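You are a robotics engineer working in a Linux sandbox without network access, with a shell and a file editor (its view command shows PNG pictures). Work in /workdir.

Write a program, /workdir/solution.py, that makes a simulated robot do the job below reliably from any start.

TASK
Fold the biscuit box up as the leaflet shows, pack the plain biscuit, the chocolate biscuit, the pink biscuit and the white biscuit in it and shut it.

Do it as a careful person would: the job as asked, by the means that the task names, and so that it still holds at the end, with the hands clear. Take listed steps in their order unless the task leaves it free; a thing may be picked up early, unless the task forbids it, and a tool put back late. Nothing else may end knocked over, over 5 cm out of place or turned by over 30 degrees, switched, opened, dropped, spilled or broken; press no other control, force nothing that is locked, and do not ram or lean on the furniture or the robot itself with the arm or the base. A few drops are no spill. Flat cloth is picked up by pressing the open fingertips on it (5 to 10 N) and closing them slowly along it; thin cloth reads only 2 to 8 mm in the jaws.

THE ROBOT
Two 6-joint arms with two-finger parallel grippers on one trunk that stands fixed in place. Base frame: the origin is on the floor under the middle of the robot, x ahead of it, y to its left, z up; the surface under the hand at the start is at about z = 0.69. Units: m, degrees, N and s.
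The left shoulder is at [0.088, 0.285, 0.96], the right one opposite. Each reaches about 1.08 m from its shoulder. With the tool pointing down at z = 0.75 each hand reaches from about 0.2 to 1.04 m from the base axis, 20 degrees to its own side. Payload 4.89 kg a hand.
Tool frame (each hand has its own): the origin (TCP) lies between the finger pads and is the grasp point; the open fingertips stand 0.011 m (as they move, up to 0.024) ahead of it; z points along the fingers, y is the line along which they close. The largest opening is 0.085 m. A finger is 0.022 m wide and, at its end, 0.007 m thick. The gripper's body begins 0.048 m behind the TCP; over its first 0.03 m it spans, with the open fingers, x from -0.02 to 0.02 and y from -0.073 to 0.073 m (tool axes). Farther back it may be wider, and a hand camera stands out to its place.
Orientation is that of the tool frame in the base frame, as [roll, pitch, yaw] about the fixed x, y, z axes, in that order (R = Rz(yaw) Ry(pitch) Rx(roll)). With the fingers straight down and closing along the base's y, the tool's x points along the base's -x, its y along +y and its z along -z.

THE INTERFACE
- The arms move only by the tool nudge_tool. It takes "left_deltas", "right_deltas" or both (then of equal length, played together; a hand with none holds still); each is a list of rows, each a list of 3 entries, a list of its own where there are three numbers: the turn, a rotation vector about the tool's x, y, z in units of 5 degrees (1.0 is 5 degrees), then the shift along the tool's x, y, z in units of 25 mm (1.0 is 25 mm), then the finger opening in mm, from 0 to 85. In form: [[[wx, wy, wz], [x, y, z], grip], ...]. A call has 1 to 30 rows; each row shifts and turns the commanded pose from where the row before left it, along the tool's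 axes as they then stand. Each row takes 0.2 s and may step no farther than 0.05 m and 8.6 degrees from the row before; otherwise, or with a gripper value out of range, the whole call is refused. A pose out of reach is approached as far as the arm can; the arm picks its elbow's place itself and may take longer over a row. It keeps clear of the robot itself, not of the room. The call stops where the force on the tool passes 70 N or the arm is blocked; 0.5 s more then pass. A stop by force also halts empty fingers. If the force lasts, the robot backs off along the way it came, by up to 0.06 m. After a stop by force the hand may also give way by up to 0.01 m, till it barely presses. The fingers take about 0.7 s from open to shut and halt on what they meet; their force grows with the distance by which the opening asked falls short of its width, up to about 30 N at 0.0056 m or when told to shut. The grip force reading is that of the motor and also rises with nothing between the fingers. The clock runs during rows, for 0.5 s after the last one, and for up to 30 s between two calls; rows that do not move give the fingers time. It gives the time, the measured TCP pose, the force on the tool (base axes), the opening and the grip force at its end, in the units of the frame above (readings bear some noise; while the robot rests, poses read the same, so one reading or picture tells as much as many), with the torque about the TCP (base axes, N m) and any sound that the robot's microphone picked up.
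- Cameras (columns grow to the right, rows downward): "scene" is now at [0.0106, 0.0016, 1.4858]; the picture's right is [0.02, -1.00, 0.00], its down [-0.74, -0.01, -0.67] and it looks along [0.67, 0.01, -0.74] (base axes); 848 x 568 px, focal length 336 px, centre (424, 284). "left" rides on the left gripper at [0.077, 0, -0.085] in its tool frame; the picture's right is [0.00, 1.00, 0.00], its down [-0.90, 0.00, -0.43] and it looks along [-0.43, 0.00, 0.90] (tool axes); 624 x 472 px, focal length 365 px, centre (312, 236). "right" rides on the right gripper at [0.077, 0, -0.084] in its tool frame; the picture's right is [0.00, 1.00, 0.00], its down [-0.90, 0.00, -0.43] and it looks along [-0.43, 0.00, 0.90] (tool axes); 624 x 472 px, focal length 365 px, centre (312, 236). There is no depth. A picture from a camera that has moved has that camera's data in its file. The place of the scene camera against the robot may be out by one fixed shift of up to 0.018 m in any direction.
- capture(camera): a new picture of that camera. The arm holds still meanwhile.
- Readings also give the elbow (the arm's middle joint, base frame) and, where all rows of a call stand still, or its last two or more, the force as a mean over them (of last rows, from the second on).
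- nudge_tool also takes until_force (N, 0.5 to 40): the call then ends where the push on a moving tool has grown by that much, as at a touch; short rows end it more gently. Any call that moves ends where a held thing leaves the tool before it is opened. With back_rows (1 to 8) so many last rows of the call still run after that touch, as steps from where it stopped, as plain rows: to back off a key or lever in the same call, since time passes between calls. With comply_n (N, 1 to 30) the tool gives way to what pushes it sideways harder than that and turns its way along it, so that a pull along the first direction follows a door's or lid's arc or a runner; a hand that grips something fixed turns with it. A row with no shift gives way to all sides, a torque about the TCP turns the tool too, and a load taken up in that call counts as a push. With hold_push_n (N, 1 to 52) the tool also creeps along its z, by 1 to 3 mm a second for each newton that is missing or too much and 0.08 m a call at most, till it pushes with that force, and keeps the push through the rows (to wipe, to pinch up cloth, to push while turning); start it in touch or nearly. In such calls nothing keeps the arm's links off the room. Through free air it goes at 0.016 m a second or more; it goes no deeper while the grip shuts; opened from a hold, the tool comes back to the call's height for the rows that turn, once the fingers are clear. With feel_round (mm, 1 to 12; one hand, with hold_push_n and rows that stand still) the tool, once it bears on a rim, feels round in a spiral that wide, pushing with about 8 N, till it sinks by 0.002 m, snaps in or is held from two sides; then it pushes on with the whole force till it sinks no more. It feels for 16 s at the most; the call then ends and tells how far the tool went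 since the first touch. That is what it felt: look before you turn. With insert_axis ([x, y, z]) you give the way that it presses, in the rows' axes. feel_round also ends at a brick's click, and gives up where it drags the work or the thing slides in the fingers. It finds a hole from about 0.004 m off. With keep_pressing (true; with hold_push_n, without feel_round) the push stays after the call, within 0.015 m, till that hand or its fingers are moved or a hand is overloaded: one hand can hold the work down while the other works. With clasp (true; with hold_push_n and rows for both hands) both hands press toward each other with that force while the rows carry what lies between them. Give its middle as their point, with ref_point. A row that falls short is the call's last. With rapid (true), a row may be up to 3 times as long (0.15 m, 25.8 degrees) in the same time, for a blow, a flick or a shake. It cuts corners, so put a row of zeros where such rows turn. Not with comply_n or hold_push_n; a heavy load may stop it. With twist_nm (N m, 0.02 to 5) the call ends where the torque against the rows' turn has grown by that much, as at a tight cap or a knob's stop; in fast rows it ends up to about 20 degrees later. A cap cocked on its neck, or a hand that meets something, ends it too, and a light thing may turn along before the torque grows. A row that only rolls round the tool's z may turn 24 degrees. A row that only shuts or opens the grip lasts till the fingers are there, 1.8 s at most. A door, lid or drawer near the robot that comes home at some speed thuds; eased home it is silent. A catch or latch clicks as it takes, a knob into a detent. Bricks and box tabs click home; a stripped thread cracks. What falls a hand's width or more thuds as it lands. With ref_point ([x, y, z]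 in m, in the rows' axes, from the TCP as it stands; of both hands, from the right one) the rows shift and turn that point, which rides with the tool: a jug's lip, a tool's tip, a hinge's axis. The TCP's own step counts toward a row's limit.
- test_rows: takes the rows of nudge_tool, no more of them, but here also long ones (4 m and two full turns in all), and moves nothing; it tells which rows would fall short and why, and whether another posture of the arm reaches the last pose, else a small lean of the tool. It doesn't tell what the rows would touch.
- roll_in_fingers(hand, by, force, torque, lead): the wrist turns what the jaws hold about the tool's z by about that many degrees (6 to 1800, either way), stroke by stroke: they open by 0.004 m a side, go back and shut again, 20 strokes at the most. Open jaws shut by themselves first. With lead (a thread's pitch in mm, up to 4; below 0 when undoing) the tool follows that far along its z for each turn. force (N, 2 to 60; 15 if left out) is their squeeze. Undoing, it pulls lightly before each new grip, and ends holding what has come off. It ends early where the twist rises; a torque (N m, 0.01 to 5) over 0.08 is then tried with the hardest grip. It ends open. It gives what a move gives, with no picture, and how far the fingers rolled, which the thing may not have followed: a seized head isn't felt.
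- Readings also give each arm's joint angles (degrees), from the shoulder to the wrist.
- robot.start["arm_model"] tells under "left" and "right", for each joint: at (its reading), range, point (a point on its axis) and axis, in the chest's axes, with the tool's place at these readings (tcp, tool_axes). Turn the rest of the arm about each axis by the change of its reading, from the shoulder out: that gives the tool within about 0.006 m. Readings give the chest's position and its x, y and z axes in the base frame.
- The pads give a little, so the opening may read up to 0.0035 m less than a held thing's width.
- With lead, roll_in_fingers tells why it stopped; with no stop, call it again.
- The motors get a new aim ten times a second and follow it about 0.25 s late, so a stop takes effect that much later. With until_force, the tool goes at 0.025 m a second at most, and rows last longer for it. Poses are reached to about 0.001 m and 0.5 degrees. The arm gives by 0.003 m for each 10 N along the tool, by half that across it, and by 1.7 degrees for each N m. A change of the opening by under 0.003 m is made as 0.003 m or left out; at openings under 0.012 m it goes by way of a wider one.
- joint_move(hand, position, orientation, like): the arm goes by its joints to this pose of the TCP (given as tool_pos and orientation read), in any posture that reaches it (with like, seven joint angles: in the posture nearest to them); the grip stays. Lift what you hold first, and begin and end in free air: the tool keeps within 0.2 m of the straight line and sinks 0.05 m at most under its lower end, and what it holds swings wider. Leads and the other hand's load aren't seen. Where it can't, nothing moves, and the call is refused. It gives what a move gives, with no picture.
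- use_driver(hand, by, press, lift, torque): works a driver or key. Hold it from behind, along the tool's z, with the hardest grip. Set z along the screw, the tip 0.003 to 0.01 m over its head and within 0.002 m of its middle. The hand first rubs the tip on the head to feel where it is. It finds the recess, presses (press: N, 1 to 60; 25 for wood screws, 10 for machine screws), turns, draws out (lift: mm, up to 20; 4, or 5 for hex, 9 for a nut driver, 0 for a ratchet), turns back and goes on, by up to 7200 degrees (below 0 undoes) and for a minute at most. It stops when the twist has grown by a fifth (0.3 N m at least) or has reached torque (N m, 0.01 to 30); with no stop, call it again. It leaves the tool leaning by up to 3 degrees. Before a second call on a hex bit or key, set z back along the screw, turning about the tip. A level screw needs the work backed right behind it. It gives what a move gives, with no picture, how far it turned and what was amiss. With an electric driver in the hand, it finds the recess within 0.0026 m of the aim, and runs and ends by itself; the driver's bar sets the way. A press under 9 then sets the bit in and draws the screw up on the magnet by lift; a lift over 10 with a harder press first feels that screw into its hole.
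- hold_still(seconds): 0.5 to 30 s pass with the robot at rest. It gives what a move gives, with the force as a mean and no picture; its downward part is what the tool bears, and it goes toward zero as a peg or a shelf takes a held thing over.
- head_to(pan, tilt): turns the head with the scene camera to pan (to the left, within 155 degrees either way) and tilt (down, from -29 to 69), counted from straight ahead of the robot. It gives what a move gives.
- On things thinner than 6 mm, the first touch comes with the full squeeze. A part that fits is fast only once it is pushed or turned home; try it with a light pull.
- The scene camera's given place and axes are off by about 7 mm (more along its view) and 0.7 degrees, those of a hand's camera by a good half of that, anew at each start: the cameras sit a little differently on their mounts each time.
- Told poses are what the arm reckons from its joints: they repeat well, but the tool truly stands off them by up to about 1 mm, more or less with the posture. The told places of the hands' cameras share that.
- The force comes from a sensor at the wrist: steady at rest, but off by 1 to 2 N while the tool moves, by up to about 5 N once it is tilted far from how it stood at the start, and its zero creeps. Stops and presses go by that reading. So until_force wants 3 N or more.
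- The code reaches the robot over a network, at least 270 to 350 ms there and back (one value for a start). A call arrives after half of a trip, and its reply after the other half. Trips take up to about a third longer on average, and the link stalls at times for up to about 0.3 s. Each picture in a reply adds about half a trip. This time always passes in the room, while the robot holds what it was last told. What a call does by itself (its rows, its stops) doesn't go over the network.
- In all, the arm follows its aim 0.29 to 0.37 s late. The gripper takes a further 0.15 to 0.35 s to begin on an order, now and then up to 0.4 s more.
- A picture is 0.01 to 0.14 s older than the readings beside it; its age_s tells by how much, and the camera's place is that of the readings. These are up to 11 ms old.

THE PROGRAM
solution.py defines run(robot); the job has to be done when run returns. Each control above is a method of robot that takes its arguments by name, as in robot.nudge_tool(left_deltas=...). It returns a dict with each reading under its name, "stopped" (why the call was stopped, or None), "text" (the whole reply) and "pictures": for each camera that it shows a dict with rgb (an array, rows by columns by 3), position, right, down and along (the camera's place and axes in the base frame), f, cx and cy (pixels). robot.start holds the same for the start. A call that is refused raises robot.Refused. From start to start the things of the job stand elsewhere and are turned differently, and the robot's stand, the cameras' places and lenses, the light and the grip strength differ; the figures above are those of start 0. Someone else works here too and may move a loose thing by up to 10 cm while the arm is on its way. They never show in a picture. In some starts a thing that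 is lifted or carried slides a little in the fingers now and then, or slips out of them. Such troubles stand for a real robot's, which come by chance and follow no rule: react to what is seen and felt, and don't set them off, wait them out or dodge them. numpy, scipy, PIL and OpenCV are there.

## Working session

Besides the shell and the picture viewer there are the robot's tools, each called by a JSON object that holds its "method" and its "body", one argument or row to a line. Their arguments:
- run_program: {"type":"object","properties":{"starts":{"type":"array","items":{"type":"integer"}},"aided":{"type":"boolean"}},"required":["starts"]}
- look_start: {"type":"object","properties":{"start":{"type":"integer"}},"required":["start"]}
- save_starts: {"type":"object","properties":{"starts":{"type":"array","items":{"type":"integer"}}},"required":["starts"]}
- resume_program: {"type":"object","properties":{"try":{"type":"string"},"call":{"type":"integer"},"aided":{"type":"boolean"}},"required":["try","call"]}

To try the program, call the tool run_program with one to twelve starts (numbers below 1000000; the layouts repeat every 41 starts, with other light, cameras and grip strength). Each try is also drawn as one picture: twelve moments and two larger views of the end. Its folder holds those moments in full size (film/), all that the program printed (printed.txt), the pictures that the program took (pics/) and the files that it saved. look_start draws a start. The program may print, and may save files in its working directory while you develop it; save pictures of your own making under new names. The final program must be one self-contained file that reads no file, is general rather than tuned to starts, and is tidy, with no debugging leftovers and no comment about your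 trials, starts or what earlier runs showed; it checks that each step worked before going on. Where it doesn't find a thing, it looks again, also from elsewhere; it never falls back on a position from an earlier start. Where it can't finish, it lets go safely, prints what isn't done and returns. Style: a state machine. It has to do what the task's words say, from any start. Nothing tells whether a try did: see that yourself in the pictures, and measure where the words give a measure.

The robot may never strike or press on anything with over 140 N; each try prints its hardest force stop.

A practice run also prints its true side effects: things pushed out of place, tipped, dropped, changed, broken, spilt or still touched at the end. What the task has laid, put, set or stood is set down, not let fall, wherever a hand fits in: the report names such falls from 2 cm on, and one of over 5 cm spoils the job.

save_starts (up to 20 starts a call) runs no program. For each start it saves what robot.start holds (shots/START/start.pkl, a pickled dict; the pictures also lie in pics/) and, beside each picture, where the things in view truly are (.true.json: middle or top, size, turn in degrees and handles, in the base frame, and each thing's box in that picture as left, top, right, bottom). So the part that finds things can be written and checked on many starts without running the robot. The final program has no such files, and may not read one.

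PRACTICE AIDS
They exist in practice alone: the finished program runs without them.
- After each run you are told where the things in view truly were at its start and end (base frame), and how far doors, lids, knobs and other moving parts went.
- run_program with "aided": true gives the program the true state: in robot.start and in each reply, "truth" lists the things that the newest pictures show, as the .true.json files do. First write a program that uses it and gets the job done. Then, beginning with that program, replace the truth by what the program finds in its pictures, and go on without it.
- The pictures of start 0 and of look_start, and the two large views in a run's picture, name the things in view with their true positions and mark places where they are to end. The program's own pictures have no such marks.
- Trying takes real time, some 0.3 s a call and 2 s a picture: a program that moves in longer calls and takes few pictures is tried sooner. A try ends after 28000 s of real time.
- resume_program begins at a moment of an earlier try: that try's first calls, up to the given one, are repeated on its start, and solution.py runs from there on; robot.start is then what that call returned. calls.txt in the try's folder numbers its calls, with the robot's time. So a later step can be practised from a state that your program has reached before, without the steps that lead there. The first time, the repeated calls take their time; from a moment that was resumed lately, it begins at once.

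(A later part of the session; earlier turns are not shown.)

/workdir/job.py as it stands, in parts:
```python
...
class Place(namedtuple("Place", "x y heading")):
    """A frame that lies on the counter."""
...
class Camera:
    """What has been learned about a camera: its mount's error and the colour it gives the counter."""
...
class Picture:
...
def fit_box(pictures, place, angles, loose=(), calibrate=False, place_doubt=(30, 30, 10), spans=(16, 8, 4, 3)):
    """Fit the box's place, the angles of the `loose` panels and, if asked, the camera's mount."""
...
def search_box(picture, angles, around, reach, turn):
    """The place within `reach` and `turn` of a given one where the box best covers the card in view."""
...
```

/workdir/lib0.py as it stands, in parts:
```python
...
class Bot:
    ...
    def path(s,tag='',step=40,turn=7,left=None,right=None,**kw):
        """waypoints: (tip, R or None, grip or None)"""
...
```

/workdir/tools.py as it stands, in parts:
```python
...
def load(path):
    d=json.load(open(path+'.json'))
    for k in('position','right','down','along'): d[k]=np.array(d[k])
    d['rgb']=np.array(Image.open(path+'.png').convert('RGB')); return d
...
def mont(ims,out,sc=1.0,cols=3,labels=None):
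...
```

```bash
cd /workdir; sed -n 1,330p p3_job.py
```

```text
# ---------------------------------------------------------------------------- the job

# Where the box is wanted for folding its body, and for the lid: the wish, the zones that must be
# free (u0, u1, v0, v1) and the points that each arm must reach.
BODY_STATION = (Place(640, -160, 0), 10,
                [(-150, 150, -185, 180), (130, 320, -135, 135), (-225, -130, -95, 95)],
                [(LEFT, (120, 118), 0, 910), (LEFT, (0, 58), 0, 905), (LEFT, (25, 86), 0, 900),
                 (RIGHT, (-287, -22), 315, 900)])
LID_STATION = (Place(630, -100, -90), 15,
               [(-115, 130, -100, 100), (130, 280, -175, 175), (270, 360, -90, 90)],
               [(LEFT, (-29, 36), 0, 905), (LEFT, (0, 0), 0, 905), (LEFT, (42, -62), 0, 900),
                (RIGHT, (232, -160), 380, 900), (RIGHT, (232, 160), 0, 890)])
# The biscuits' places in the order of packing, each with the lean that lets the hand reach it.
SLOTS = [((31, 36), 12), ((-27, -36), 0), ((31, -36), 12), ((-27, 36), 0)]
SLOT_YAW = 38
GRIP_HEIGHT, CARRY_HEIGHT = 13.0, 75.0
WALL_TOPS = np.array([(u, v, 0) for u in sweep(-73, 73, 15) for v in sweep(-86, 86, 15) if abs(u) > 72 or abs(v) > 85])
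STAND_BY = (330, -30, 150)      # where the right hand waits beyond the lid
ASIDE = -22.0                   # v at which the right hand works on the front wall, clear of the left one
TRIES = 5


def free_yaw(spot, obstacles):
    """The hand's heading, as near its usual one as may be, at which the open fingers clear the round obstacles."""
    def room(yaw):
        fingers = [spot + way * 42 * level(yaw + 90) for way in (1, -1)]
        return min(19, *(np.linalg.norm(finger - at) - radius for finger in fingers for at, radius in obstacles))

    return max((-45, -15, -75, 15, -105, 45), key=room)


def free_slots(spots):
    return [slot for slot in SLOTS if all(np.linalg.norm(spot[:2] - slot[0]) > 2 * BISCUIT_RADIUS - 3 for spot in spots)]


class State(Enum):
    """The steps in their order, each with what it gets done."""
    SURVEY = "finding the blank"
    RIGHT_SIDE = "folding the right side up"
    ALIGN = "bringing the blank within reach of both hands"
    LEFT_SIDE = "folding the left side up"
    EARS = "folding the ears in"
    FRONT_WALL = "folding the front wall up"
    INNER_WALL = "rolling the inner wall over into its slots"
    TURN = "turning the box"
    BACK_WALL = "folding the back wall up"
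    WINGS = "folding the lid's wings in"
    FLAP = "folding the lid's flap in"
    PACK = "packing the biscuits"
    SHUT = "shutting the lid"


class Job:
    def __init__(self, robot):
        self.rig = Rig(robot)
        self.hands = self.rig.hands
        self.left, self.right = self.hands[LEFT], self.hands[RIGHT]
        self.cameras = {name: Camera(name) for name in MOUNT_DOUBT}
        self.angles = dict(FLAT)
        self.springy = set()
        self.body_station = self.lid_station = None
        self.floor = {side: 0.0 for side in NAME}
        self.fresh = None
        self.tray = None

    # ------------------------------------------------------------------------ looking

    def picture(self, camera):
        return Picture(self.rig.capture(camera), self.cameras[camera])

    def fit(self, picture, reach=130):
        """Fit the box where it was last seen, and failing that anywhere near."""
        loose = sorted(self.springy)
        fit = fit_box([picture], self.rig.frame, self.angles, loose)
        if not trusted(fit):
            fit = fit_box([picture], search_box(picture, self.angles, self.rig.frame, reach, 36), self.angles, loose)
        return fit

    def locate(self, hand, at, yaw, grip=0):
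        """Find the box from above a point of it while nothing holds it; the frame follows it."""
        for height in (0, 30, -20):
            hand.over(vec(*at) + UP * height, yaw, grip=grip)
            picture = self.picture(hand.name)
            fit = self.fit(picture)
            if trusted(fit):
                distance, turn = fit.place.apart(self.rig.frame)
                self.rig.frame = fit.place
                if distance < 30 and turn < 10:
                    return picture
            else:
                self.park(*self.hands.values())
                fit = self.fit(self.picture("scene"), reach=260)
                if fit.share > 0.5:
                    self.rig.frame = fit.place
        raise Setback("the box is not in sight")

    def stays_put(self, hand):
        """Measure the place of the box from where the hand is; returns whether it was where expected."""
        fit = self.fit(self.picture(hand.name))
        if not trusted(fit):
            raise Setback(f"the box does not show in the {hand.name} camera")
        distance, turn = fit.place.apart(self.rig.frame)
        if distance < 4 and turn < 2:
            return True
        self.rig.frame = fit.place
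        return False

    def locate_held(self, hand, at, yaw):
        """Measure the place of the box again, now that the other hand holds it."""
        hand.over(at, yaw)
        fit = self.fit(self.picture(hand.name))
        if not trusted(fit):
            raise Setback("the box does not show where it is held")
        distance, turn = fit.place.apart(self.rig.frame)
        self.rig.frame = fit.place
        if distance > 15 or turn > 8:
            raise Setback("the box had moved before it was held")

    def overview(self, hand=None):
        """Find the box with both hands free, and take back the folds that the picture belies."""
        hand = hand or self.right
        if self.fresh == (hand.side, self.rig.calls):
            return
        self.park(self.hands[-hand.side])
        turned_round = self.rig.frame.heading < -45
        if not turned_round:
            picture = self.locate(hand, (-40, 0, 170), 0)
        else:
            picture = self.locate(hand, (170, -20, 170) if hand is self.right else (0, 0, 150), 90)
        for name in sorted(self.springy):
            if self.angles[name] and left_unfolded(picture, self.rig.frame, self.angles, name):
                self.angles[name] = 0.0
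                raise Setback(f"the {name} has not stayed folded")
        self.fresh = hand.side, self.rig.calls

    def calibrate(self, hand):
        """Learn how the hand's camera sits on its mount, from three views of the blank."""
        pictures = [self.locate(hand, (-40, 0, 170), 0)]
        for side in NAME:
            hand.over((-45, (side + hand.side) * 20, 130), -side * 90)
            pictures.append(self.picture(hand.name))
        fit = fit_box(pictures, self.rig.frame, self.angles, sorted(self.springy), calibrate=True)
        if not trusted(fit) or fit.share < 0.75:
            raise Setback(f"the views of the {hand.name} camera do not agree")
        self.cameras[hand.name].mount, self.rig.frame = fit.mount, fit.place

    # ------------------------------------------------------------------------ handling

    def park(self, *hands):
        for hand in hands:
            spot = vec(460, hand.side * 430, 230)
            if np.linalg.norm(hand.aim[:3] - spot) > 10:
                hand.over(spot, 0, frame=WORLD)

    def withdraw(self):
        """Let go of whatever is held or pressed, and take both hands out of the way."""
        for hand in (self.right, self.left):
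            try:
                hand.aim = hand.measured()
                if hand.aim[2] < 140:
                    hand.let_go(max(hand.aim[6], hand.width + 8) if hand.width > 2 else None, 140 - hand.aim[2])
                self.park(hand)
            except Setback as setback:
                print(f"While withdrawing: {setback}")

    @staticmethod
    def descend(hand, to):
        if hand.move(To(to), step=10, until_force=6):
            raise Setback(f"the {hand.name} hand has met something on its way down")

    def hold_down(self, hand, spot, yaw, lean, force):
        """Pin the card to the counter with the fingertips."""
        hand.over((*spot, 70), yaw, lean)
        self.descend(hand, (*spot, 10))
        hand.press(force)
        if hand.true_tip[2] > 2 * CARD + FINGER_HALF_WIDTH * cos_sin(lean)[1] + 4:
            raise Setback(f"the {hand.name} hand has not come down on flat card")

    def hold_base(self, hand):
        self.overview()
        self.park(self.hands[-hand.side])
        self.hold_down(hand, (0, hand.side * 15), -hand.side * 70, 24, 42)

    def pinch(self, hand, at, yaw, thickness, leaning=(0, 0, 0)):
        """Take an upright wall between the fingers."""
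        hand.over(vec(*at[:2], 70) + leaning, yaw, grip=38)
        self.descend(hand, vec(*at) + leaning)
        hand.move(To(at, grip=16), To(grip=0), *[To()] * 4)
        if not thickness - 3.5 < hand.width < thickness + 3:
            raise Setback(f"the {hand.name} hand has not got hold of the wall")

    def hold_side(self, hand, along, yaw):
        self.pinch(hand, (along, hand.side * HALF_WIDTH, 16), yaw, 2 * CARD, leaning=(0, hand.side * 3, 0))

    def hold_front_wall(self):
        self.pinch(self.left, (ROLLED_WALL, 0, 22), 90, 10)

    def bring_to(self, goal, hand, take_hold):
        """Slide the box over the counter by one of its walls."""
        for _ in range(4):
            self.overview(hand)
            start = self.rig.frame
            distance, turn = start.apart(goal)
            if distance < 12 and turn < 4:
                return
            take_hold()
            grasp, yaw = hand.tip + 0.7 * UP, hand.aim[3] - start.heading
            places = [Place(*place) for place in np.linspace(start, goal, int(turn / 4) + 2)]
            hand.move(*[To(place.to_world(grasp), place.heading + yaw) for place in places],
                      step=15, turn=4, frame=WORLD)
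            self.rig.frame = goal
            hand.shift(-0.7 * UP)
            hand.let_go(35)
        raise Setback("the box does not follow the hand")

    @staticmethod
    def bear_on_edge(hand, outward, force, unloaded):
        """Push the fingertips against the card's cut edge with about this force; False if they ride over it."""
        for _ in range(3):
            missing = force - (hand.force - unloaded) @ outward
            if missing < 2:
                break
            hand.shift(-outward * min(5, missing / STIFFNESS), step=2)
        return (hand.force - unloaded) @ outward > force / 2

    def lift_edge(self, hand, edge, outward, length, force):
        """Raise a flat panel a little way, by friction on its edge. Returns whether it came along."""
        clear, floor = edge + outward * (FINGER_HALF_WIDTH + 8), self.floor[hand.side]
        hand.move(To(clear + UP * hand.tip[2]), *[To(clear + UP * (floor + z)) for z in (4, 1, 0)])
        unloaded = hand.force
        hand.move(To(edge + outward * (FINGER_HALF_WIDTH - 3) + UP * floor), step=3)
        for angles in ((0, 2, 4, 6, 9), (9, 12, 15, 18), (18, 22, 25, 28)):
            if not self.bear_on_edge(hand, outward, force, unloaded):
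                return False
            arc = np.array([length * (c * outward + s * UP) for c, s in map(cos_sin, angles)])
            hand.move(*map(To, hand.tip + arc[1:] - arc[0]))
            if (hand.force - unloaded) @ outward < 4:
                return False
        return True

    def crease(self, hand, hinge, out, length, yaw, peak, seconds):
        """Lift a flat panel by its edge and fold it over as far as `peak`, so that it takes a set."""
        hinge, outward = vec(*hinge, 0), level(out)

        def beside(reach, height):
            return To(hinge + outward * reach + UP * height)

        def at_edge(angle):
            c, s = cos_sin(angle)
            bite = 4 * np.clip((60 - angle) / 30, 0, 1)
            return beside(length * c + CARD * s + FINGER_HALF_WIDTH - bite, max(1, CARD + length * s - 10))

        def on_face(angle):
            c, s = cos_sin(angle)
            return beside((length - 8) * c + CARD * s + FINGER_HALF_WIDTH, CARD + (length - 8) * s - CARD * c)

        clear = length + FINGER_HALF_WIDTH + 8
        hand.over(beside(clear, 30).at, yaw)
        self.descend(hand, beside(clear, 5).at)
        if hand.move(beside(clear, -4), step=2, until_force=3):
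            self.floor[hand.side] = hand.tip[2]
        if not any(self.lift_edge(hand, hinge + outward * length, outward, length, force) for force in (19, 22, 24)):
            raise Setback("the panel's edge slips off the fingertips")
        hand.move(beside(clear, hand.tip[2]), *[beside(clear, self.floor[hand.side] + z) for z in (4.5, 1.5, 0.5)])
        unloaded = hand.force
        hand.move(beside(clear - 11.7, self.floor[hand.side] + 0.3), step=3)
        self.bear_on_edge(hand, outward, 10, unloaded)
        hand.move(*map(at_edge, sweep(15, 85, 5)), *map(on_face, sweep(90, peak, 5)), step=9)
        hand.dwell(seconds)
        pushing = hand.force
        hand.move(*map(on_face, sweep(peak, 50, 10)), beside(40, 40), beside(40, 70), step=9)
        if np.linalg.norm(pushing - hand.force) < 1.2:
            raise Setback("the panel has slipped off the fingertips")

    def crease_ear(self, hand, end):
        """Sweep an ear in with one finger, and pinch it against its side so that it takes a set."""
        opening, height = 40, 30

        def beside(along, inward, z=height):
            return end * (EAR_HINGE + along), hand.side * (EAR_FOOT - inward), z

        def contact(angle):
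            c, s = cos_sin(angle)
            return 36 * c + CARD * s + FINGER_HALF_WIDTH, 36 * s - CARD * c

        hand.over(beside(40, -50, 75), 0, 10 if end > 0 and hand is self.left else 0, grip=opening, height=75)
        self.descend(hand, beside(40, -50))
        hand.move(*[To(beside(along, inward - 7 - opening / 2)) for along, inward in map(contact, sweep(0, 90, 10))],
                  step=8)
        (along, inward), astride = contact(147), opening / 2 - 4
        hand.move(To(beside(5, astride)), To(beside(along, astride)),
                  To(beside(along, inward / 2 - 1), grip=inward + 2), step=8)
        hand.dwell(10)
        hand.move(To(beside(along, astride), grip=opening), To(beside(25, astride)), To(beside(25, astride, 75)), step=8)

    def set_angles(self, angles, springy):
        self.angles.update(angles)
        self.springy = self.springy | set(angles) if springy else self.springy - set(angles)

    # ------------------------------------------------------------------------ the states

    def survey(self):
        self.park(self.right, self.left)
        picture = self.picture("scene")
        place = search_box(picture, FLAT, Place(680, -130, 0), 260, 180)
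        fit = fit_box([picture], place, FLAT, calibrate=True, spans=(6, 4, 3, 3))
        if fit.share < 0.6:
            raise Setback("the head camera does not show the blank")
        self.rig.frame = fit.place
        self.calibrate(self.right)
        if fit.place.apart(self.rig.frame)[0] > 35:
            raise Setback("the blank has moved")
        fit = fit_box([picture], self.rig.frame, FLAT, calibrate=True, place_doubt=(0.5, 0.5, 0.2), spans=(10, 6, 4, 3))
        self.cameras["scene"].mount = fit.mount
        worktop = Worktop(picture, self.rig.frame)
        self.body_station, self.lid_station = worktop.best_place(*BODY_STATION), worktop.best_place(*LID_STATION)
        self.tray = self.rig.frame.to_world((0, 0, 0)) + (0, 280, 0)

    def fold_side(self, side):
        name, worker, holder = f"{NAME[side]} side", self.hands[side], self.hands[-side]
        if not self.angles[name]:
            self.hold_base(holder)
            self.locate_held(worker, (0, side * 140, 110), -side * 90)
            self.crease(worker, (0, side * HALF_WIDTH), side * 90, WALL, -side * 90, 141, 10)
            self.set_angles({name: 82}, springy=True)
            holder.let_go()
        self.overview()
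```

```bash
cd /workdir; sed -n 330,660p p3_job.py; cat dev.py; cat go.sh l.sh s.sh v.sh; cat tools.py
```

```text
    def right_side(self):
        self.fold_side(RIGHT)

    def align(self):
        self.bring_to(self.body_station, self.right, lambda: self.hold_side(self.right, 0, 0))
        self.park(self.right)
        self.calibrate(self.left)

    def left_side(self):
        self.fold_side(LEFT)

    def ears(self):
        for side in (LEFT, RIGHT):
            worker, holder = self.hands[side], self.hands[-side]
            ends = {end: name for end, name in ((-1, f"{NAME[side]} front ear"), (1, f"{NAME[side]} back ear"))
                    if not self.angles[name]}
            if ends:
                self.hold_base(holder)
                self.locate_held(worker, (0, side * 140, 130), -side * 90)
                for end, name in ends.items():
                    self.crease_ear(worker, end)
                    self.set_angles({name: 88}, springy=True)
                holder.let_go()
        self.overview()

    def hold_left_side(self):
        self.overview()
        self.park(self.right)
        self.hold_side(self.left, 25, -180)
        self.angles["left side"] = 90
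        self.locate_held(self.right, (-110, -90, 140), 90)

    @staticmethod
    def under_edge(end, reach, angle):
        """The finger as a ramp under the far edge of what hangs on the front (-1) or back (1) of the base."""
        across, last_roll = (ASIDE, 0) if end < 0 else (0, 14)
        (c, s), roll = cos_sin(angle), np.interp(angle, (20, 60), (35, last_roll))
        edge = vec(HALF_LENGTH + reach * c + CARD * s, across, CARD + reach * s - CARD * c)
        tip = edge - 14 * upright(90 - roll) + 8 * upright(-roll)
        return To(tip * (end, 1, 1), 90, 0, end * roll)

    def slip_under(self, end, reach, angle, pivot, tilt):
        """Tip the box with the left hand, slide a finger under its raised end, and set the box down again."""
        ramp, grasp = self.under_edge(end, reach, angle), self.left.tip
        self.right.over(ramp.at + (end * 40, 0, 0), *ramp[1:4])
        lean, roll, _ = end * tilt * level(self.rig.frame.heading - self.left.aim[3])
        self.left.move(To(pivot + turned((0, 1, 0), -end * tilt) @ (grasp - pivot), None, lean, roll), turn=3)
        self.right.move(ramp, step=10)
        self.left.move(To(grasp, None, 0, 0), turn=3)

    def front_wall(self):
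        hand, reach = self.right, 106.7

        def on_inner_wall(angle):
            c, s = cos_sin(angle)
            hinge = vec(-HALF_LENGTH + 6.7 * min(1, angle / 90 - 1), ASIDE, 52.5)
            return To(hinge + 38 * vec(-c, 0, s) - vec(s, 0, c) * (CARD + FINGER_THICKNESS * abs(s)))

        self.hold_left_side()
        self.slip_under(-1, reach, 20, vec(HALF_LENGTH, 0, 0), 12)
        self.left.press(20)
        hand.move(*[self.under_edge(-1, reach, angle) for angle in sweep(20, 90, 5)], step=12)
        hand.move(*map(on_inner_wall, sweep(95, 225, 5)), step=12)
        hand.dwell(5)
        pushing = hand.force
        hand.move(*map(on_inner_wall, sweep(225, 135, 15)), To((-120, ASIDE, 110)), step=15)
        if np.linalg.norm(pushing - hand.force) < 2:
            raise Setback("the front panel has slipped off the finger")

    def inner_wall(self):
        hand = self.right

        def pinching(outer_tip, roll, opening):
            return To(outer_tip + upright(roll) * opening / 2, 90, 0, -roll, opening)

        def raising(angle):
            return pinching(vec(-74.5, ASIDE, CARD) + turned((0, 1, 0), angle - 90) @ (-CARD, 0, 38), 55, 80)

        def tucking(angle, reach, roll):
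            """The outer finger keeps the front wall upright while the inner one's tip bears on the inner wall."""
            c, s = cos_sin(angle)
            inner_tip = vec(-69.8 - reach * c - CARD * s, ASIDE, 52.5 + reach * s - CARD * c)
            opening = (inner_tip[0] - np.interp(angle, (220, 245), (-76, -77.5))) / upright(roll)[0]
            return pinching(inner_tip - upright(roll) * opening, roll, opening)

        if not self.left.pressing:
            self.hold_left_side()
            self.left.press(20)
        first = raising(45)
        hand.move(first._replace(at=first.at + (-50, 0, 45)), To(first.at + (-30, 0, 15)))
        hand.move(*map(raising, sweep(45, 90, 5)), step=8)
        for tuck in [(128, 40, 55), (150, 29, 50), (180, 27, 40), (200, 31, 27), (220, 38, 14), (240, 46, 0), (250, 46, 0)]:
            hand.move(tucking(*tuck), step=4, turn=4)
        hand.move(To((-68, ASIDE, 13), grip=14), To((-73, ASIDE, 15), grip=0), *[To()] * 8, step=2)
        if not 7 < hand.width < 11.5:
            raise Setback("the inner wall has not come down against the front wall")
        hand.let_go(30, 55)
        hand.move(To((-72, ASIDE / 2, 66), grip=0), To(), To(), To((-72, ASIDE / 2, 58)))
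        hand.press(24)
        seat = hand.true_tip[2]
        hand.let_go(distance=40)
        if not self.rig.clicks or not 51 < seat < 56.5:
            raise Setback("the tabs have not gone into their slots")
        self.set_angles({name: 90 for name in PANELS if name.endswith(("side", "ear"))}, springy=False)
        self.set_angles({"front wall": 90, "wall top": 90, "inner wall": 90}, springy=False)
        self.left.let_go(35)

    def turn(self):
        self.bring_to(self.lid_station, self.left, self.hold_front_wall)

    def back_wall(self):
        hand, reach = self.right, FLAP_END - HALF_LENGTH

        def on_lid(angle):
            c, s = cos_sin(angle)
            return To((HALF_LENGTH + 150 * c - 9 * s, 0, CARD + 150 * s + 6), roll=0)

        self.overview(self.left)
        self.hold_front_wall()
        self.locate_held(hand, (200, -30, 150), 90)
        self.slip_under(1, reach, 18, vec(-78, 0, 0), 13)
        hand.move(*[self.under_edge(1, reach, angle) for angle in sweep(18, 98, 4)], step=20)
        if left_unfolded(self.picture(hand.name), self.rig.frame, {**self.angles, "back wall": 90}, "back wall"):
            raise Setback("the lid has slipped off the finger")
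        hand.move(*[self.under_edge(1, reach, angle) for angle in sweep(98, 20, 4)], step=25)
        hand.move(To((350, 0, 70)), To((350, 0, 220), roll=0), To((150, 0, 220)))
        hand.move(*map(on_lid, sweep(60, 0, 10)), step=15)
        hand.press(15)
        self.rig.call("hold_still", seconds=10)
        self.left.let_go(35)
        hand.let_go()
        self.set_angles({"back wall": 4, "lid": 0}, springy=True)

    def hold_lid(self, spot, yaw):
        self.overview()
        self.right.over(STAND_BY, 90)
        self.hold_down(self.left, spot, yaw, 42, 42)
        self.locate_held(self.right, (255, -30, 150), 90)

    def wings(self):
        for side, along, hold, yaw in ((LEFT, 210, (185, -40), 50), (RIGHT, 216, (172, 25), 15)):
            name = f"{NAME[side]} wing"
            if not self.angles[name]:
                self.hold_lid(hold, yaw)
                self.crease(self.right, (along, side * WING_HINGE), side * 90, WING, 90, 158, 10)
                self.set_angles({name: 92}, springy=True)
                self.right.over(STAND_BY, 90)
                self.left.let_go()
        self.overview()

    def flap(self):
        if not self.angles["flap"]:
            self.hold_lid((165, 0), 15)
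            self.crease(self.right, (LID_END, 0), 0, FLAP_END - LID_END, 180, 105, 1)
            self.set_angles({"flap": 57}, springy=True)
            self.right.over(STAND_BY, 90)
            self.left.let_go()
        self.overview()

    def take_stock(self):
        """Look into the box; returns where the biscuits in it lie (box frame)."""
        picture = self.locate(self.left, (0, 0, 130), 90, grip=85)
        found = {kind: find_biscuit(picture, kind, self.rig.frame.to_world((0, 0, 0)), 75) for kind in BISCUITS}
        spots = {kind: self.rig.frame.from_world(spot) for kind, spot in found.items() if spot is not None}
        return {kind: spot for kind, spot in spots.items() if (np.abs(spot[:2]) < (58, 68)).all()}

    def seek_biscuit(self, kind):
        """Find a biscuit from above the tray, or else with the head camera."""
        self.left.over(self.tray + (-20, 20, 170), -45, grip=85, frame=WORLD)
        spot = find_biscuit(self.picture("left"), kind, self.tray, 170)
        for around, reach in ((self.tray, 250), (self.rig.frame.to_world((0, 0, 0)), 400)):
            if spot is None:
                self.park(*self.hands.values())
                spot = find_biscuit(self.picture("scene"), kind, around, reach)
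        if spot is None:
            raise Setback(f"the {kind} biscuit is not in sight")
        return spot

    def holds_biscuit(self):
        return self.left.width > 42 and self.rig.readings["left_finger_force"] > 2.5

    def pick(self, kind, spot, lean):
        """Take the biscuit that was seen at this spot, gently. Returns where it lay and the hand's heading."""
        hand, yaw = self.left, -45
        for _ in range(4):
            hand.over(spot + 75 * UP, yaw, lean, grip=72, frame=WORLD)
            picture = self.picture(hand.name)
            seen = find_biscuit(picture, kind, spot, 130)
            if seen is None:
                raise Setback(f"the {kind} biscuit is no longer where it was")
            others = [find_biscuit(picture, other, seen, 110) for other in BISCUITS if other != kind]
            obstacles = [(other, BISCUIT_RADIUS) for other in others if other is not None]
            obstacles += [(top, 12) for top in self.rig.frame.to_world(WALL_TOPS)]
            aimed, spot, yaw = (spot, yaw), seen, free_yaw(seen, obstacles)
            if np.linalg.norm(aimed[0] - spot) < 15 and aimed[1] == yaw:
                break
        hand.travel(To(spot + 58 * UP, yaw), frame=WORLD)
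        self.descend(hand, self.rig.frame.from_world(spot + GRIP_HEIGHT * UP))
        for opening in (55, 52, 49, 46):
            hand.set_grip(opening)
            if self.holds_biscuit():
                return spot, yaw
        raise Setback(f"the {kind} biscuit is not between the fingers")

    def set_down(self, kind, spot, yaw, lean):
        """Carry the biscuit just over the walls to a spot (box frame), and let go of it once it stands."""
        hand = self.left
        for _ in range(3):
            hand.over((*spot[:2], CARRY_HEIGHT), yaw, lean, grip=None, height=CARRY_HEIGHT)
            if self.stays_put(self.right):
                break
        if not self.holds_biscuit():
            raise Setback(f"the {kind} biscuit has slipped out of the fingers")
        self.lower_biscuit((*spot[:2], GRIP_HEIGHT - 3))

    def lower_biscuit(self, to):
        self.left.move(To(to), step=5, until_force=3)
        if self.left.true_tip[2] > GRIP_HEIGHT + 14:
            raise Setback("the biscuit has met something above its place")
        self.left.set_grip(59)
        self.left.let_go(distance=75)

    def pack(self):
        for _ in range(2 * len(BISCUITS)):
            stock = self.take_stock()
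            missing = [kind for kind in BISCUITS if kind not in stock]
            if not missing:
                return
            if len(free_slots(stock.values())) < len(missing):
                kind = max(stock, key=lambda name: min(np.linalg.norm(stock[name][:2] - slot) for slot, _ in SLOTS))
                spot = self.rig.frame.to_world(stock.pop(kind))
            else:
                kind, spot = missing[0], self.seek_biscuit(missing[0])
            slot, lean = (free_slots(stock.values()) or SLOTS)[0]
            self.right.over((290, 0, 170), 180)
            source, yaw = self.pick(kind, spot, lean)
            try:
                self.set_down(kind, slot, SLOT_YAW, lean)
            except Setback:
                if self.holds_biscuit():
                    self.left.over(source + CARRY_HEIGHT * UP, yaw, lean, grip=None, height=CARRY_HEIGHT, frame=WORLD)
                    self.lower_biscuit(self.rig.frame.from_world(source + (GRIP_HEIGHT - 3) * UP))
                raise
        raise Setback("the biscuits do not all show in the box")

    def shut(self):
        hand, horn, across = self.right, self.left, 20

        def pushing(corner, lean):
            return To(corner + FINGER_HALF_WIDTH * upright(-lean) + (0, -across, 0), 180, lean)

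        def under_flap(angle):
            return pushing(vec(HALF_LENGTH, 0, CARD) + (210 + angle / 20) * upright(angle + 5), 30)

        def behind_lid(angle):
            end = vec(HALF_LENGTH, 0, CARD) + (LID_END - HALF_LENGTH) * upright(angle) + CARD * upright(angle - 90)
            return pushing(end - 16 * upright(max(angle, 65)), 25)

        def closing(angle):
            lean, normal = np.interp(angle, (110, 150), (25, 35)), upright(angle - 90)
            face = vec(HALF_LENGTH, -across, 52.6) + np.interp(angle, (90, 130), (125, 108)) * upright(angle)
            return To(face + normal * (CARD + FINGER_HALF_WIDTH * abs(normal @ upright(-lean))), 180, lean)

        def close_to(*angles):
            for angle in angles:
                hand.move(closing(angle), step=5)
                if np.linalg.norm(hand.force) > 16:
                    raise Setback("the lid jams")

        self.overview(horn)
        horn.over((-73, across, 80), 0, 40)
        self.descend(horn, (-73, across, 61))
        horn.press(15, rounds=1)
        if not 50 < horn.true_tip[2] < 59:
            raise Setback("the left hand has not come down on the front wall")
        self.locate_held(hand, (290, 0, 170), 180)
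        start = under_flap(-1)
        hand.over(start.at + (35, 0, 0), 180, 30)
        hand.move(*map(under_flap, sweep(-1, 60, 4)), *map(under_flap, sweep(60, 12, 6)), step=15)
        hand.move(*map(behind_lid, sweep(15, 90, 5)), step=15)
        hand.move(*map(closing, sweep(95, 120, 5)), step=15)
        close_to(128, 136, 144, 150, 155)
        foot = horn.tip
        horn.move(*[To(foot + UP * (0.08 * (40 - lean) - 5), lean=lean) for lean in (20, 0)], turn=3)
        horn.press(15, rounds=1)
        close_to(160, 165)
        horn.move(To(horn.tip + (-10, 0, 17)), step=3)
        horn.shift((-60, 0, 50))
        close_to(170, 175, 179)
        hand.let_go(distance=60)
        self.set_angles({"back wall": 90, "lid": 90}, springy=True)
        self.set_angles({"left wing": 90, "right wing": 90, "flap": 90}, springy=False)
        self.park(horn)
        self.locate(hand, (60, 0, 170), 180)

    # ------------------------------------------------------------------------ the machine

    def run(self, state=State.SURVEY):
        order = list(State)
        setbacks = dict.fromkeys(order, 0)
        while state:
            try:
                self.step(state)
                state = next(iter(order[order.index(state) + 1:]), None)
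            except Setback as setback:
                print(f"Setback while {state.value}: {setback}")
                self.withdraw()
                setbacks[state] += 1
                if setbacks[state] >= TRIES:
                    print("Not done: " + "; ".join(step.value for step in order[order.index(state):]))
                    return
        self.park(self.right, self.left)
        print("The biscuits are packed and the box is shut.")

    def step(self, state):
        getattr(self, state.name.lower())()


def run(robot):
    Job(robot).run()
"""dev wrapper: logs every call against the truth, pickles the job at each state"""
import sys, os, pickle, inspect, importlib, traceback, time
sys.path.insert(0,'/workdir')
import numpy as np
import job as J
SHORT={'right side':'RS','left side':'LS','right front ear':'RF','left front ear':'LF','right back ear':'RB','left back ear':'LB','front wall':'FW','wall top':'WT','inner wall':'IW','back wall':'BW','lid':'LID','lid flap':'FL','right lid wing':'RW','left lid wing':'LW'}
f=lambda v,k=0:'('+','.join(f'{x:.{k}f}' for x in v)+')'
class D: poses=[]; state=''; n=0; truth={}; ang={}; out=None; box=None; job=None; bis={}; t=0
def log(*a): print(*a,file=D.out,flush=True)
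def where():
    fr=[x for x in inspect.stack(0) if x.filename.endswith('job.py') and isinstance(x.frame.f_locals.get('self'),J.Job) and x.function not in('run','step','picture')]
    return '<'.join(f'{x.function}:{x.lineno}' for x in fr[:1])
def truth(r):
    ch=[]
    for t in r.get('truth',[]):
        n=t['name']; D.truth[n]=t
        if 'now' in t and n[12:] in SHORT:
            k=SHORT[n[12:]]
            if abs(t['now']-D.ang.get(k,0))>=2: ch.append(f"{k}={t['now']:.0f}"); D.ang[k]=t['now']
        if n=='biscuit box':
            b=np.r_[np.array(t['centre'])*1000-[0,0,690],(t['yaw']+90+180)%360-180,t['tilt']]
            if D.box is None or np.abs(b-D.box).max()>=2: ch.append('box'+f(b)); D.box=b
            D.now=b
        if n.endswith(' biscuit'):
            b=np.r_[np.array(t['centre'])*1000-[0,0,690],t['tilt']]
            if n in D.bis and np.abs(b-D.bis[n]).max()>=2: ch.append(n[:3]+f(np.r_[D.job.rig.frame.from_world(b[:3]),b[3]]))
            if n not in D.bis or np.abs(b-D.bis[n]).max()>=2: D.bis[n]=b
    return ' '.join(ch)
call0=J.Rig.call
def call(self,control,**a):
    D.n+=1; r=call0(self,control,**a); ch=truth(r); D.t=r.get('t',D.t)
    hs=[h for h in self.hands.values() if h.name+'_deltas' in a]
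    snd=[l for l in r['text'].split('\n') if 'heard' in l or 'out of reach' in l]
    s=' '.join(f"{h.name[0].upper()}{f(h.true_tip,1)} F{f(h.force,1)} w{h.width:.1f}"+(f" g{self.readings[h.name+'_finger_force']:.1f}" if 40<h.width<57 else '') for h in hs)
    if not hs or True: D.poses.append((D.state,where(),tuple(self.frame),[h.measured() for h in self.hands.values()]))
    log(f'#{D.n}',where(),s or a.get('camera',control),ch,*snd,(r.get('stopped') or '')[:90])
    return r
J.Rig.call=call
fit0=J.fit_box
def fit_box(pictures,place,angles,loose=(),**k):
    r=fit0(pictures,place,angles,loose,**k); e=np.array(r.place)-D.now[[0,1,3]] if D.box is not None else np.array(r.place)
    log('   fit',pictures[0].camera.name,'err',f(e,1),r.support,f'{r.share:.2f} {r.doubt:.1f}',*[f'{n}={r.angles[n]:.0f}' for n in loose],f(r.mount,1) if k.get('calibrate') else '')
    return r
J.fit_box=fit_box
fb0=J.find_biscuit
def find_biscuit(picture,kind,around,reach):
    r=fb0(picture,kind,around,reach); t=D.bis.get(kind+' biscuit')
    if r is not None: log('   see',kind,f(r[:2]-t[:2],1) if t is not None else f(r[:2]))
    return r
J.find_biscuit=find_biscuit
step0=J.Job.step
def step(self,state):
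    robot=self.rig.robot; self.rig.robot=None; rd=self.rig.readings; self.rig.readings={k:v for k,v in rd.items() if k!='pictures'}
    pickle.dump((self,{k:getattr(D,k) for k in('n','truth','ang','box','bis','poses')}),open(f'{state.name}.pkl','wb')); self.rig.robot=robot
    log(f'== {state.name} after call {D.n} t={D.t:.0f}',' '.join(f'{k}={v:.0f}' for k,v in D.ang.items()))
    D.state=state.name
    if state.name==D.stop: raise SystemExit
    try: step0(self,state)
    except J.Setback as e:
        log('!! SETBACK',e)
        if D.strict: D.job.picture('scene'); raise SystemExit
        raise
J.Job.step=step
def main(robot,resume=None,stop=None,strict=True,hook=None):
    D.out=open('log.txt','w'); D.stop=stop; D.strict=strict
    try:
        if resume:
            job,d=pickle.load(open(f'/workdir/runs/{resume[0]}/{resume[1]}.pkl','rb')); job.rig.robot=robot
            for k,v in d.items(): setattr(D,k,v)
            D.now=D.box; D.job=job; job.rig.__dict__.setdefault('clicks',0)
            if hook: hook(job)
            job.run(J.State[resume[1]])
        else:
            D.job=job=J.Job(robot); truth(robot.start)
            if hook: hook(job)
            job.run()
    except SystemExit: pass
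    except Exception: log(traceback.format_exc())
    pickle.dump(D.poses,open('poses.pkl','wb'))
    log('== END',D.n,f't={D.t:.0f}',' '.join(f'{k}={v:.0f}' for k,v in D.ang.items()))
#!/bin/bash
# go.sh "<args of dev.main>"
cd /workdir; ./mk.sh; cat > solution.py <<EOF
import sys; sys.path.insert(0,'/workdir')
import dev
def run(robot): dev.main(robot,$1)
EOF
#!/bin/bash
# l.sh [pattern to start from] [regex of functions to drop] [run]
cd /workdir; R=${3:-$(ls -td runs/* | head -1)}; echo $R; sed -n "/${1:-.}/,\$p" $R/log.txt | sed 's/stopped in row \([0-9]*\) ([a-z]* hand): /S\1 /;s/the force on the tool.*/touch/;s/ w0.0 / /;s/\(left\|right\) \(front \|back \)\?\(side\|ear\)=[0-9]* //g' | grep -Ev "^#[0-9]+ (park|locate|locate_held|hold_down|calibrate${2:+|$2}):[0-9]+ ([LR]\([^)]*\) F\([^)]*\)( w[0-9.]+)?|left|right) *$" | cut -c1-150; cat $R/printed.txt
#!/bin/bash
# s.sh N : state lines and setbacks of the last N runs
cd /workdir; for R in $(ls -d runs/* | tail -${1:-1}); do echo "## $R"; grep -E "^!!|^== END|Traceback|Error" $R/log.txt | cut -c1-170; done
#!/bin/bash
# v.sh [scale] [cols] [first] : log of the last run and a montage of its pictures
cd /workdir; R=$(ls -td runs/* | head -1); cat $R/log.txt | cut -c1-260
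python3 -c "
from tools import *
r='$R'; fs=sorted(glob.glob(r+'/pics/*.png'))[${3:-3}:]
def op(f):
    im=Image.open(f).convert('RGB')
    return im.crop((250,140,650,443)).resize((624,472),Image.LANCZOS) if 'scene' in f else im.rotate(180)
if fs: mont([op(f) for f in fs],'w/a.png',${1:-0.7},${2:-3},[os.path.basename(f)[:-4] for f in fs])"
import numpy as np, json, cv2, glob, os
from PIL import Image, ImageDraw
def load(path):
    d=json.load(open(path+'.json'))
    for k in('position','right','down','along'): d[k]=np.array(d[k])
    d['rgb']=np.array(Image.open(path+'.png').convert('RGB')); return d
def proj(c,P):
    d=np.asarray(P)-c['position']; z=d@c['along']
    return np.stack([c['cx']+c['f']*(d@c['right'])/z,c['cy']+c['f']*(d@c['down'])/z],-1)
def ortho(c,o,yaw,ur,vr,z,res):
    u=np.arange(ur[1],ur[0],-res); v=np.arange(vr[1],vr[0],-res)
    U,V=np.meshgrid(u,v,indexing='ij'); a=np.radians(yaw)
    P=np.stack([o[0]+U*np.cos(a)-V*np.sin(a),o[1]+U*np.sin(a)+V*np.cos(a),np.full_like(U,z)],-1)
    q=(proj(c,P)-0.5).astype(np.float32)
    return cv2.remap(c['rgb'],q[...,0],q[...,1],cv2.INTER_CUBIC)
def mont(ims,out,sc=1.0,cols=3,labels=None):
    ims=[Image.fromarray(i) if isinstance(i,np.ndarray) else i for i in ims]
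    w,h=int(max(i.width for i in ims)*sc),int(max(i.height for i in ims)*sc)
    cols=min(cols,len(ims))
    M=Image.new('RGB',(cols*w,((len(ims)+cols-1)//cols)*h))
    for i,im in enumerate(ims):
        im=im.resize((int(im.width*sc),int(im.height*sc)),Image.LANCZOS)
        if labels: ImageDraw.Draw(im).text((3,3),labels[i],fill=(255,0,0))
        M.paste(im,((i%cols)*w,(i//cols)*h))
    M.save(out)
def lastrun(): return sorted(glob.glob('/workdir/runs/*'),key=os.path.getmtime)[-1]
```

```bash
cd /workdir; for s in 73 55 74; do echo; echo "### $s"; head -14 runs/050_start$s/log.txt | cut -c1-160; ls runs/050_start$s/pics | head -8 | tr '\n' ' '; done
```

```text
### 73
== SURVEY after call 0 t=0 
#1 park:817 R(460.2,-429.6,243.5) F(0.1,-0.1,0.0) w0.0  
#2 park:817 L(460.1,429.8,242.7) F(-0.5,-0.9,-0.2) w0.0  
#3 survey:968 scene  
   fit scene err (-2.6,-10.8,0.1) 322 1.00 12.9 (0.3,0.6,1.3,0.1,-0.1,0.1)
#4 locate:746 R(-40.8,-0.2,169.9) F(0.0,-0.1,0.2) w0.0  
#5 locate:747 right  
   fit right err (0.3,-4.5,0.2) 76 0.47 0.3 
   fit right err (1.5,1.5,0.2) 80 0.48 0.3 
#6 park:817 R(-255.3,-222.5,229.6) F(0.4,0.3,0.0) w0.0  
#7 locate:756 scene  
   fit scene err (-4.9,-11.2,0.1) 322 1.00 0.8 
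#8 locate:746 R(-40.8,-0.0,199.6) F(0.1,-0.2,0.0) w0.0  
#9 locate:747 right  
000_left.json 000_left.png 000_right.json 000_right.png 000_scene.json 000_scene.png 004_scene.json 004_scene.png 
### 55
== SURVEY after call 0 t=0 
#1 park:817 R(459.9,-429.8,243.5) F(-0.2,0.4,-0.2) w0.0  
#2 park:817 L(460.0,429.9,243.3) F(0.4,-0.2,0.6) w0.0  
#3 survey:968 scene  
   fit scene err (3.0,3.4,0.0) 326 1.00 11.8 (0.3,0.9,2.8,0.2,0.0,-0.0)
#4 locate:746 R(-40.4,-0.2,168.6) F(0.2,-0.9,0.5) w0.0  
#5 locate:747 right  
   fit right err (3.0,1.9,0.5) 80 0.43 0.3 
   fit right err (3.0,1.9,0.5) 80 0.43 0.3 
#6 park:817 R(-90.0,-243.0,229.8) F(0.2,0.6,0.3) w0.0  
#7 locate:756 scene  
   fit scene err (-0.4,4.7,0.0) 328 1.00 0.6 
#8 locate:746 R(-40.7,-0.2,198.1) F(-0.1,-0.9,0.1) w0.0  
#9 locate:746 R(-39.8,-0.0,200.3) F(-0.7,-0.1,0.1) w0.0  
000_left.json 000_left.png 000_right.json 000_right.png 000_scene.json 000_scene.png 004_scene.json 004_scene.png 
### 74
== SURVEY after call 0 t=0 
#1 park:817 R(460.1,-429.6,243.4) F(0.0,0.0,-0.2) w0.0  
#2 park:817 L(460.0,429.9,242.9) F(-0.4,0.3,0.1) w0.0  
#3 survey:968 scene  
   fit scene err (-5.3,-7.2,0.0) 328 0.99 12.3 (0.8,-0.9,-4.7,0.3,-0.4,0.5)
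#4 locate:746 R(-39.3,0.1,170.6) F(0.1,-0.1,0.0) w0.0  
#5 locate:747 right  
   fit right err (-7.6,-7.8,-1.0) 74 0.39 0.3 
   fit right err (-7.6,-7.8,-1.0) 74 0.39 0.3 
#6 park:817 R(-22.1,-462.9,229.9) F(0.1,0.3,0.2) w0.0  
#7 locate:756 scene  
   fit scene err (-11.9,-13.7,0.1) 323 0.99 0.7 
#8 locate:746 R(-39.6,0.8,201.3) F(-0.0,-0.1,0.0) w0.0  
#9 locate:746 R(-40.6,-0.0,200.2) F(-0.0,0.2,-0.2) w0.0  
000_left.json 000_left.png 000_right.json 000_right.png 000_scene.json 000_scene.png 004_scene.json 004_scene.png 
```

```bash
cd /workdir; cat > w/c1.py <<'EOF'
import sys; sys.path.insert(0,'/workdir')
from tools import *
import job as J
ims=[]
for r in ['050_start73','050_start55','050_start74','050_start66']:
    fs=sorted(glob.glob(f'runs/{r}/pics/*_right.png'))[1]
    c=load(fs[:-4]); cam=J.Camera('right'); p=J.Picture(c,cam)
    print(r,fs,cam.counter_tint,cam.counter_colour)
    ims.append(c['rgb']); t=np.uint8(np.clip((p.tint+0.1)/0.4,0,1)*255); ims.append(cv2.applyColorMap(t,cv2.COLORMAP_JET)[...,::-1].copy())
mont(ims,'w/a.png',0.6,4)
EOF
python3 w/c1.py
```

```text
050_start73 runs/050_start73/pics/007_right.png -0.09249999999999975 [ 4.9635825  -0.10702419 -0.03554344]
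050_start55 runs/050_start55/pics/007_right.png 0.05250000000000038 [ 5.120461   -0.00715423  0.0528059 ]
050_start74 runs/050_start74/pics/007_right.png 0.05250000000000038 [5.112126   0.01145029 0.04516029]
050_start66 runs/050_start66/pics/007_right.png -0.01249999999999968 [ 5.0730333e+00 -2.2065639e-02  4.4202805e-04]
```

View /workdir/w/a.png

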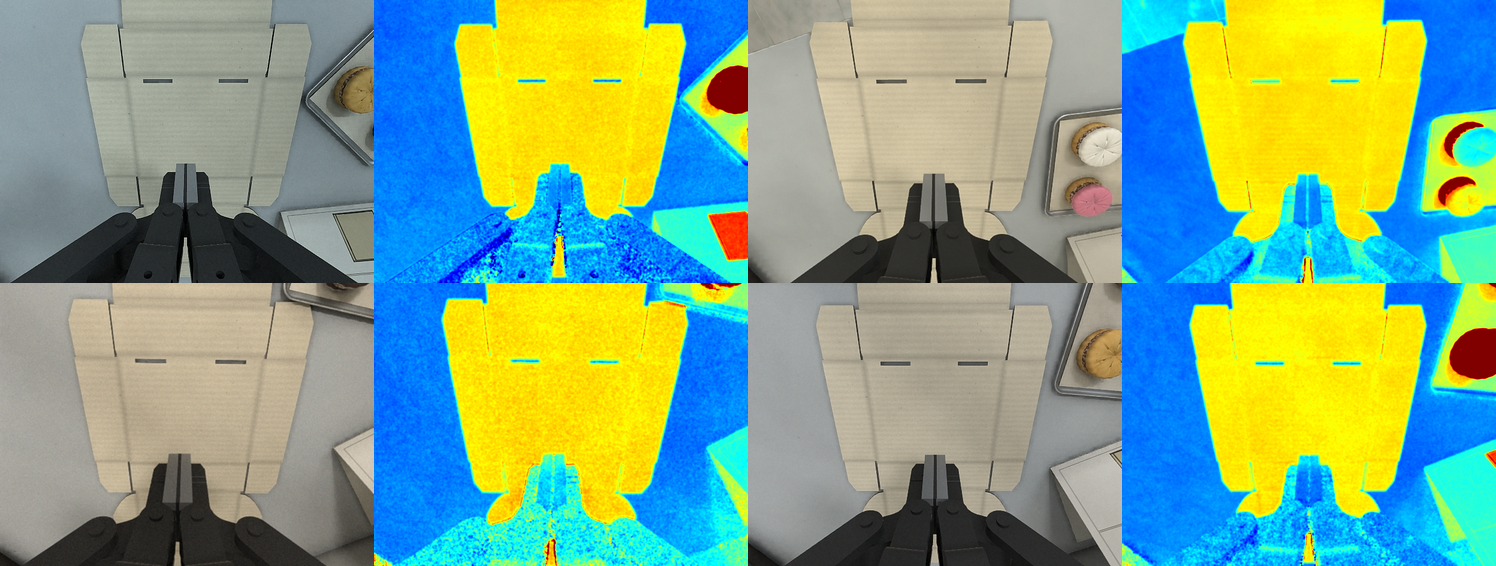

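```bash
cd /workdir; cat > w/c2.py <<'EOF'
import sys; sys.path.insert(0,'/workdir')
from tools import *
import job as J, pickle, re
np.set_printoptions(precision=1,suppress=True)
for r in ['050_start73','050_start55','050_start74','050_start66']:
    fs=sorted(glob.glob(f'runs/{r}/pics/*_right.png'))[1]
    sc=load(f'runs/{r}/pics/004_scene'); p=J.Picture(sc,J.Camera('scene'))
    pl=J.search_box(p,J.FLAT,J.Place(680,-130,0),260,180); f0=J.fit_box([p],pl,J.FLAT,calibrate=True,spans=(6,4,3,3))
    c=load(fs[:-4]); cam=J.Camera('right'); p=J.Picture(c,cam)
    for cal in (False,True):
        f=J.fit_box([p],f0.place,J.FLAT,calibrate=cal)
        print(r,cal,np.array(f.place),f.support,round(f.share,2),round(f.doubt,1),f.mount)
EOF
python3 w/c2.py; grep -h "fit .* (.*) *[0-9]* [0-9.]* [0-9.]*.*(.*,.*,.*,.*,.*,.*)" runs/050_start66/log.txt runs/04[0-9]*/log.txt runs/03[6-9]*/log.txt | cut -c1-140 | head -20
```

```text
050_start73 False [ 755.3 -254.5  -10.8] 76 0.47 0.3 [0. 0. 0. 0. 0. 0.]
050_start73 True [ 753.6 -251.3  -10.8] 172 1.0 4.3 [-0.2  2.  -6.4  0.2 -0.1 -0. ]
050_start55 False [ 613.  -223.1  -15.5] 80 0.43 0.3 [0. 0. 0. 0. 0. 0.]
050_start55 True [ 612.2 -225.8  -15.5] 183 1.0 4.2 [ 0.1 -1.7  5.7  0.3  0.   0. ]
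050_start74 False [735.4 -58.8 -35. ] 74 0.39 0.3 [0. 0. 0. 0. 0. 0.]
050_start74 True [738.5 -54.4 -34.9] 178 0.99 4.2 [-0.1 -2.6  8.5  0.4  0.1  0.1]
050_start66 False [ 690.4 -144.1  -28.2] 180 0.99 0.2 [0. 0. 0. 0. 0. 0.]
050_start66 True [ 689.  -144.6  -28.2] 181 1.0 4.3 [-0.   0.1 -0.1  0.2 -0.2 -0.1]
   fit scene err (2.7,-1.0,-0.4) 322 1.00 12.4 (0.3,0.9,4.7,-0.2,-0.4,0.3)
   fit right err (-0.6,1.7,-0.3) 524 0.98 0.6 (0.2,-2.3,-1.2,0.2,-0.2,0.0)
   fit scene err (-0.6,1.7,-0.3) 322 1.00 0.5 (-0.6,3.0,2.1,-0.2,-0.4,0.3)
   fit left err (0.2,-0.5,0.4) 453 0.94 0.6 right side=81 (-2.3,4.4,-0.9,0.1,0.3,0.0)
   fit scene err (-2.4,0.7,0.3) 324 1.00 12.2 (0.0,2.1,10.5,-0.2,0.1,-0.1)
   fit right err (-1.0,1.2,-0.1) 607 0.99 0.7 (2.1,-3.3,-2.8,0.1,0.1,0.2)
   fit scene err (-1.0,1.2,-0.0) 324 1.00 0.5 (-2.1,1.2,11.7,-0.2,0.2,0.2)
   fit scene err (-2.4,0.7,0.3) 324 1.00 12.2 (0.0,2.1,10.5,-0.2,0.1,-0.1)
   fit right err (-1.0,1.2,-0.1) 604 0.99 0.7 (2.0,-3.2,-2.8,0.1,0.1,0.2)
   fit scene err (-1.0,1.1,-0.0) 324 1.00 0.5 (-2.1,1.2,11.7,-0.2,0.2,0.2)
   fit left err (0.7,-0.5,-0.2) 570 0.84 0.7 right side=83 (-4.2,-1.0,-3.7,-0.0,0.1,0.1)
```

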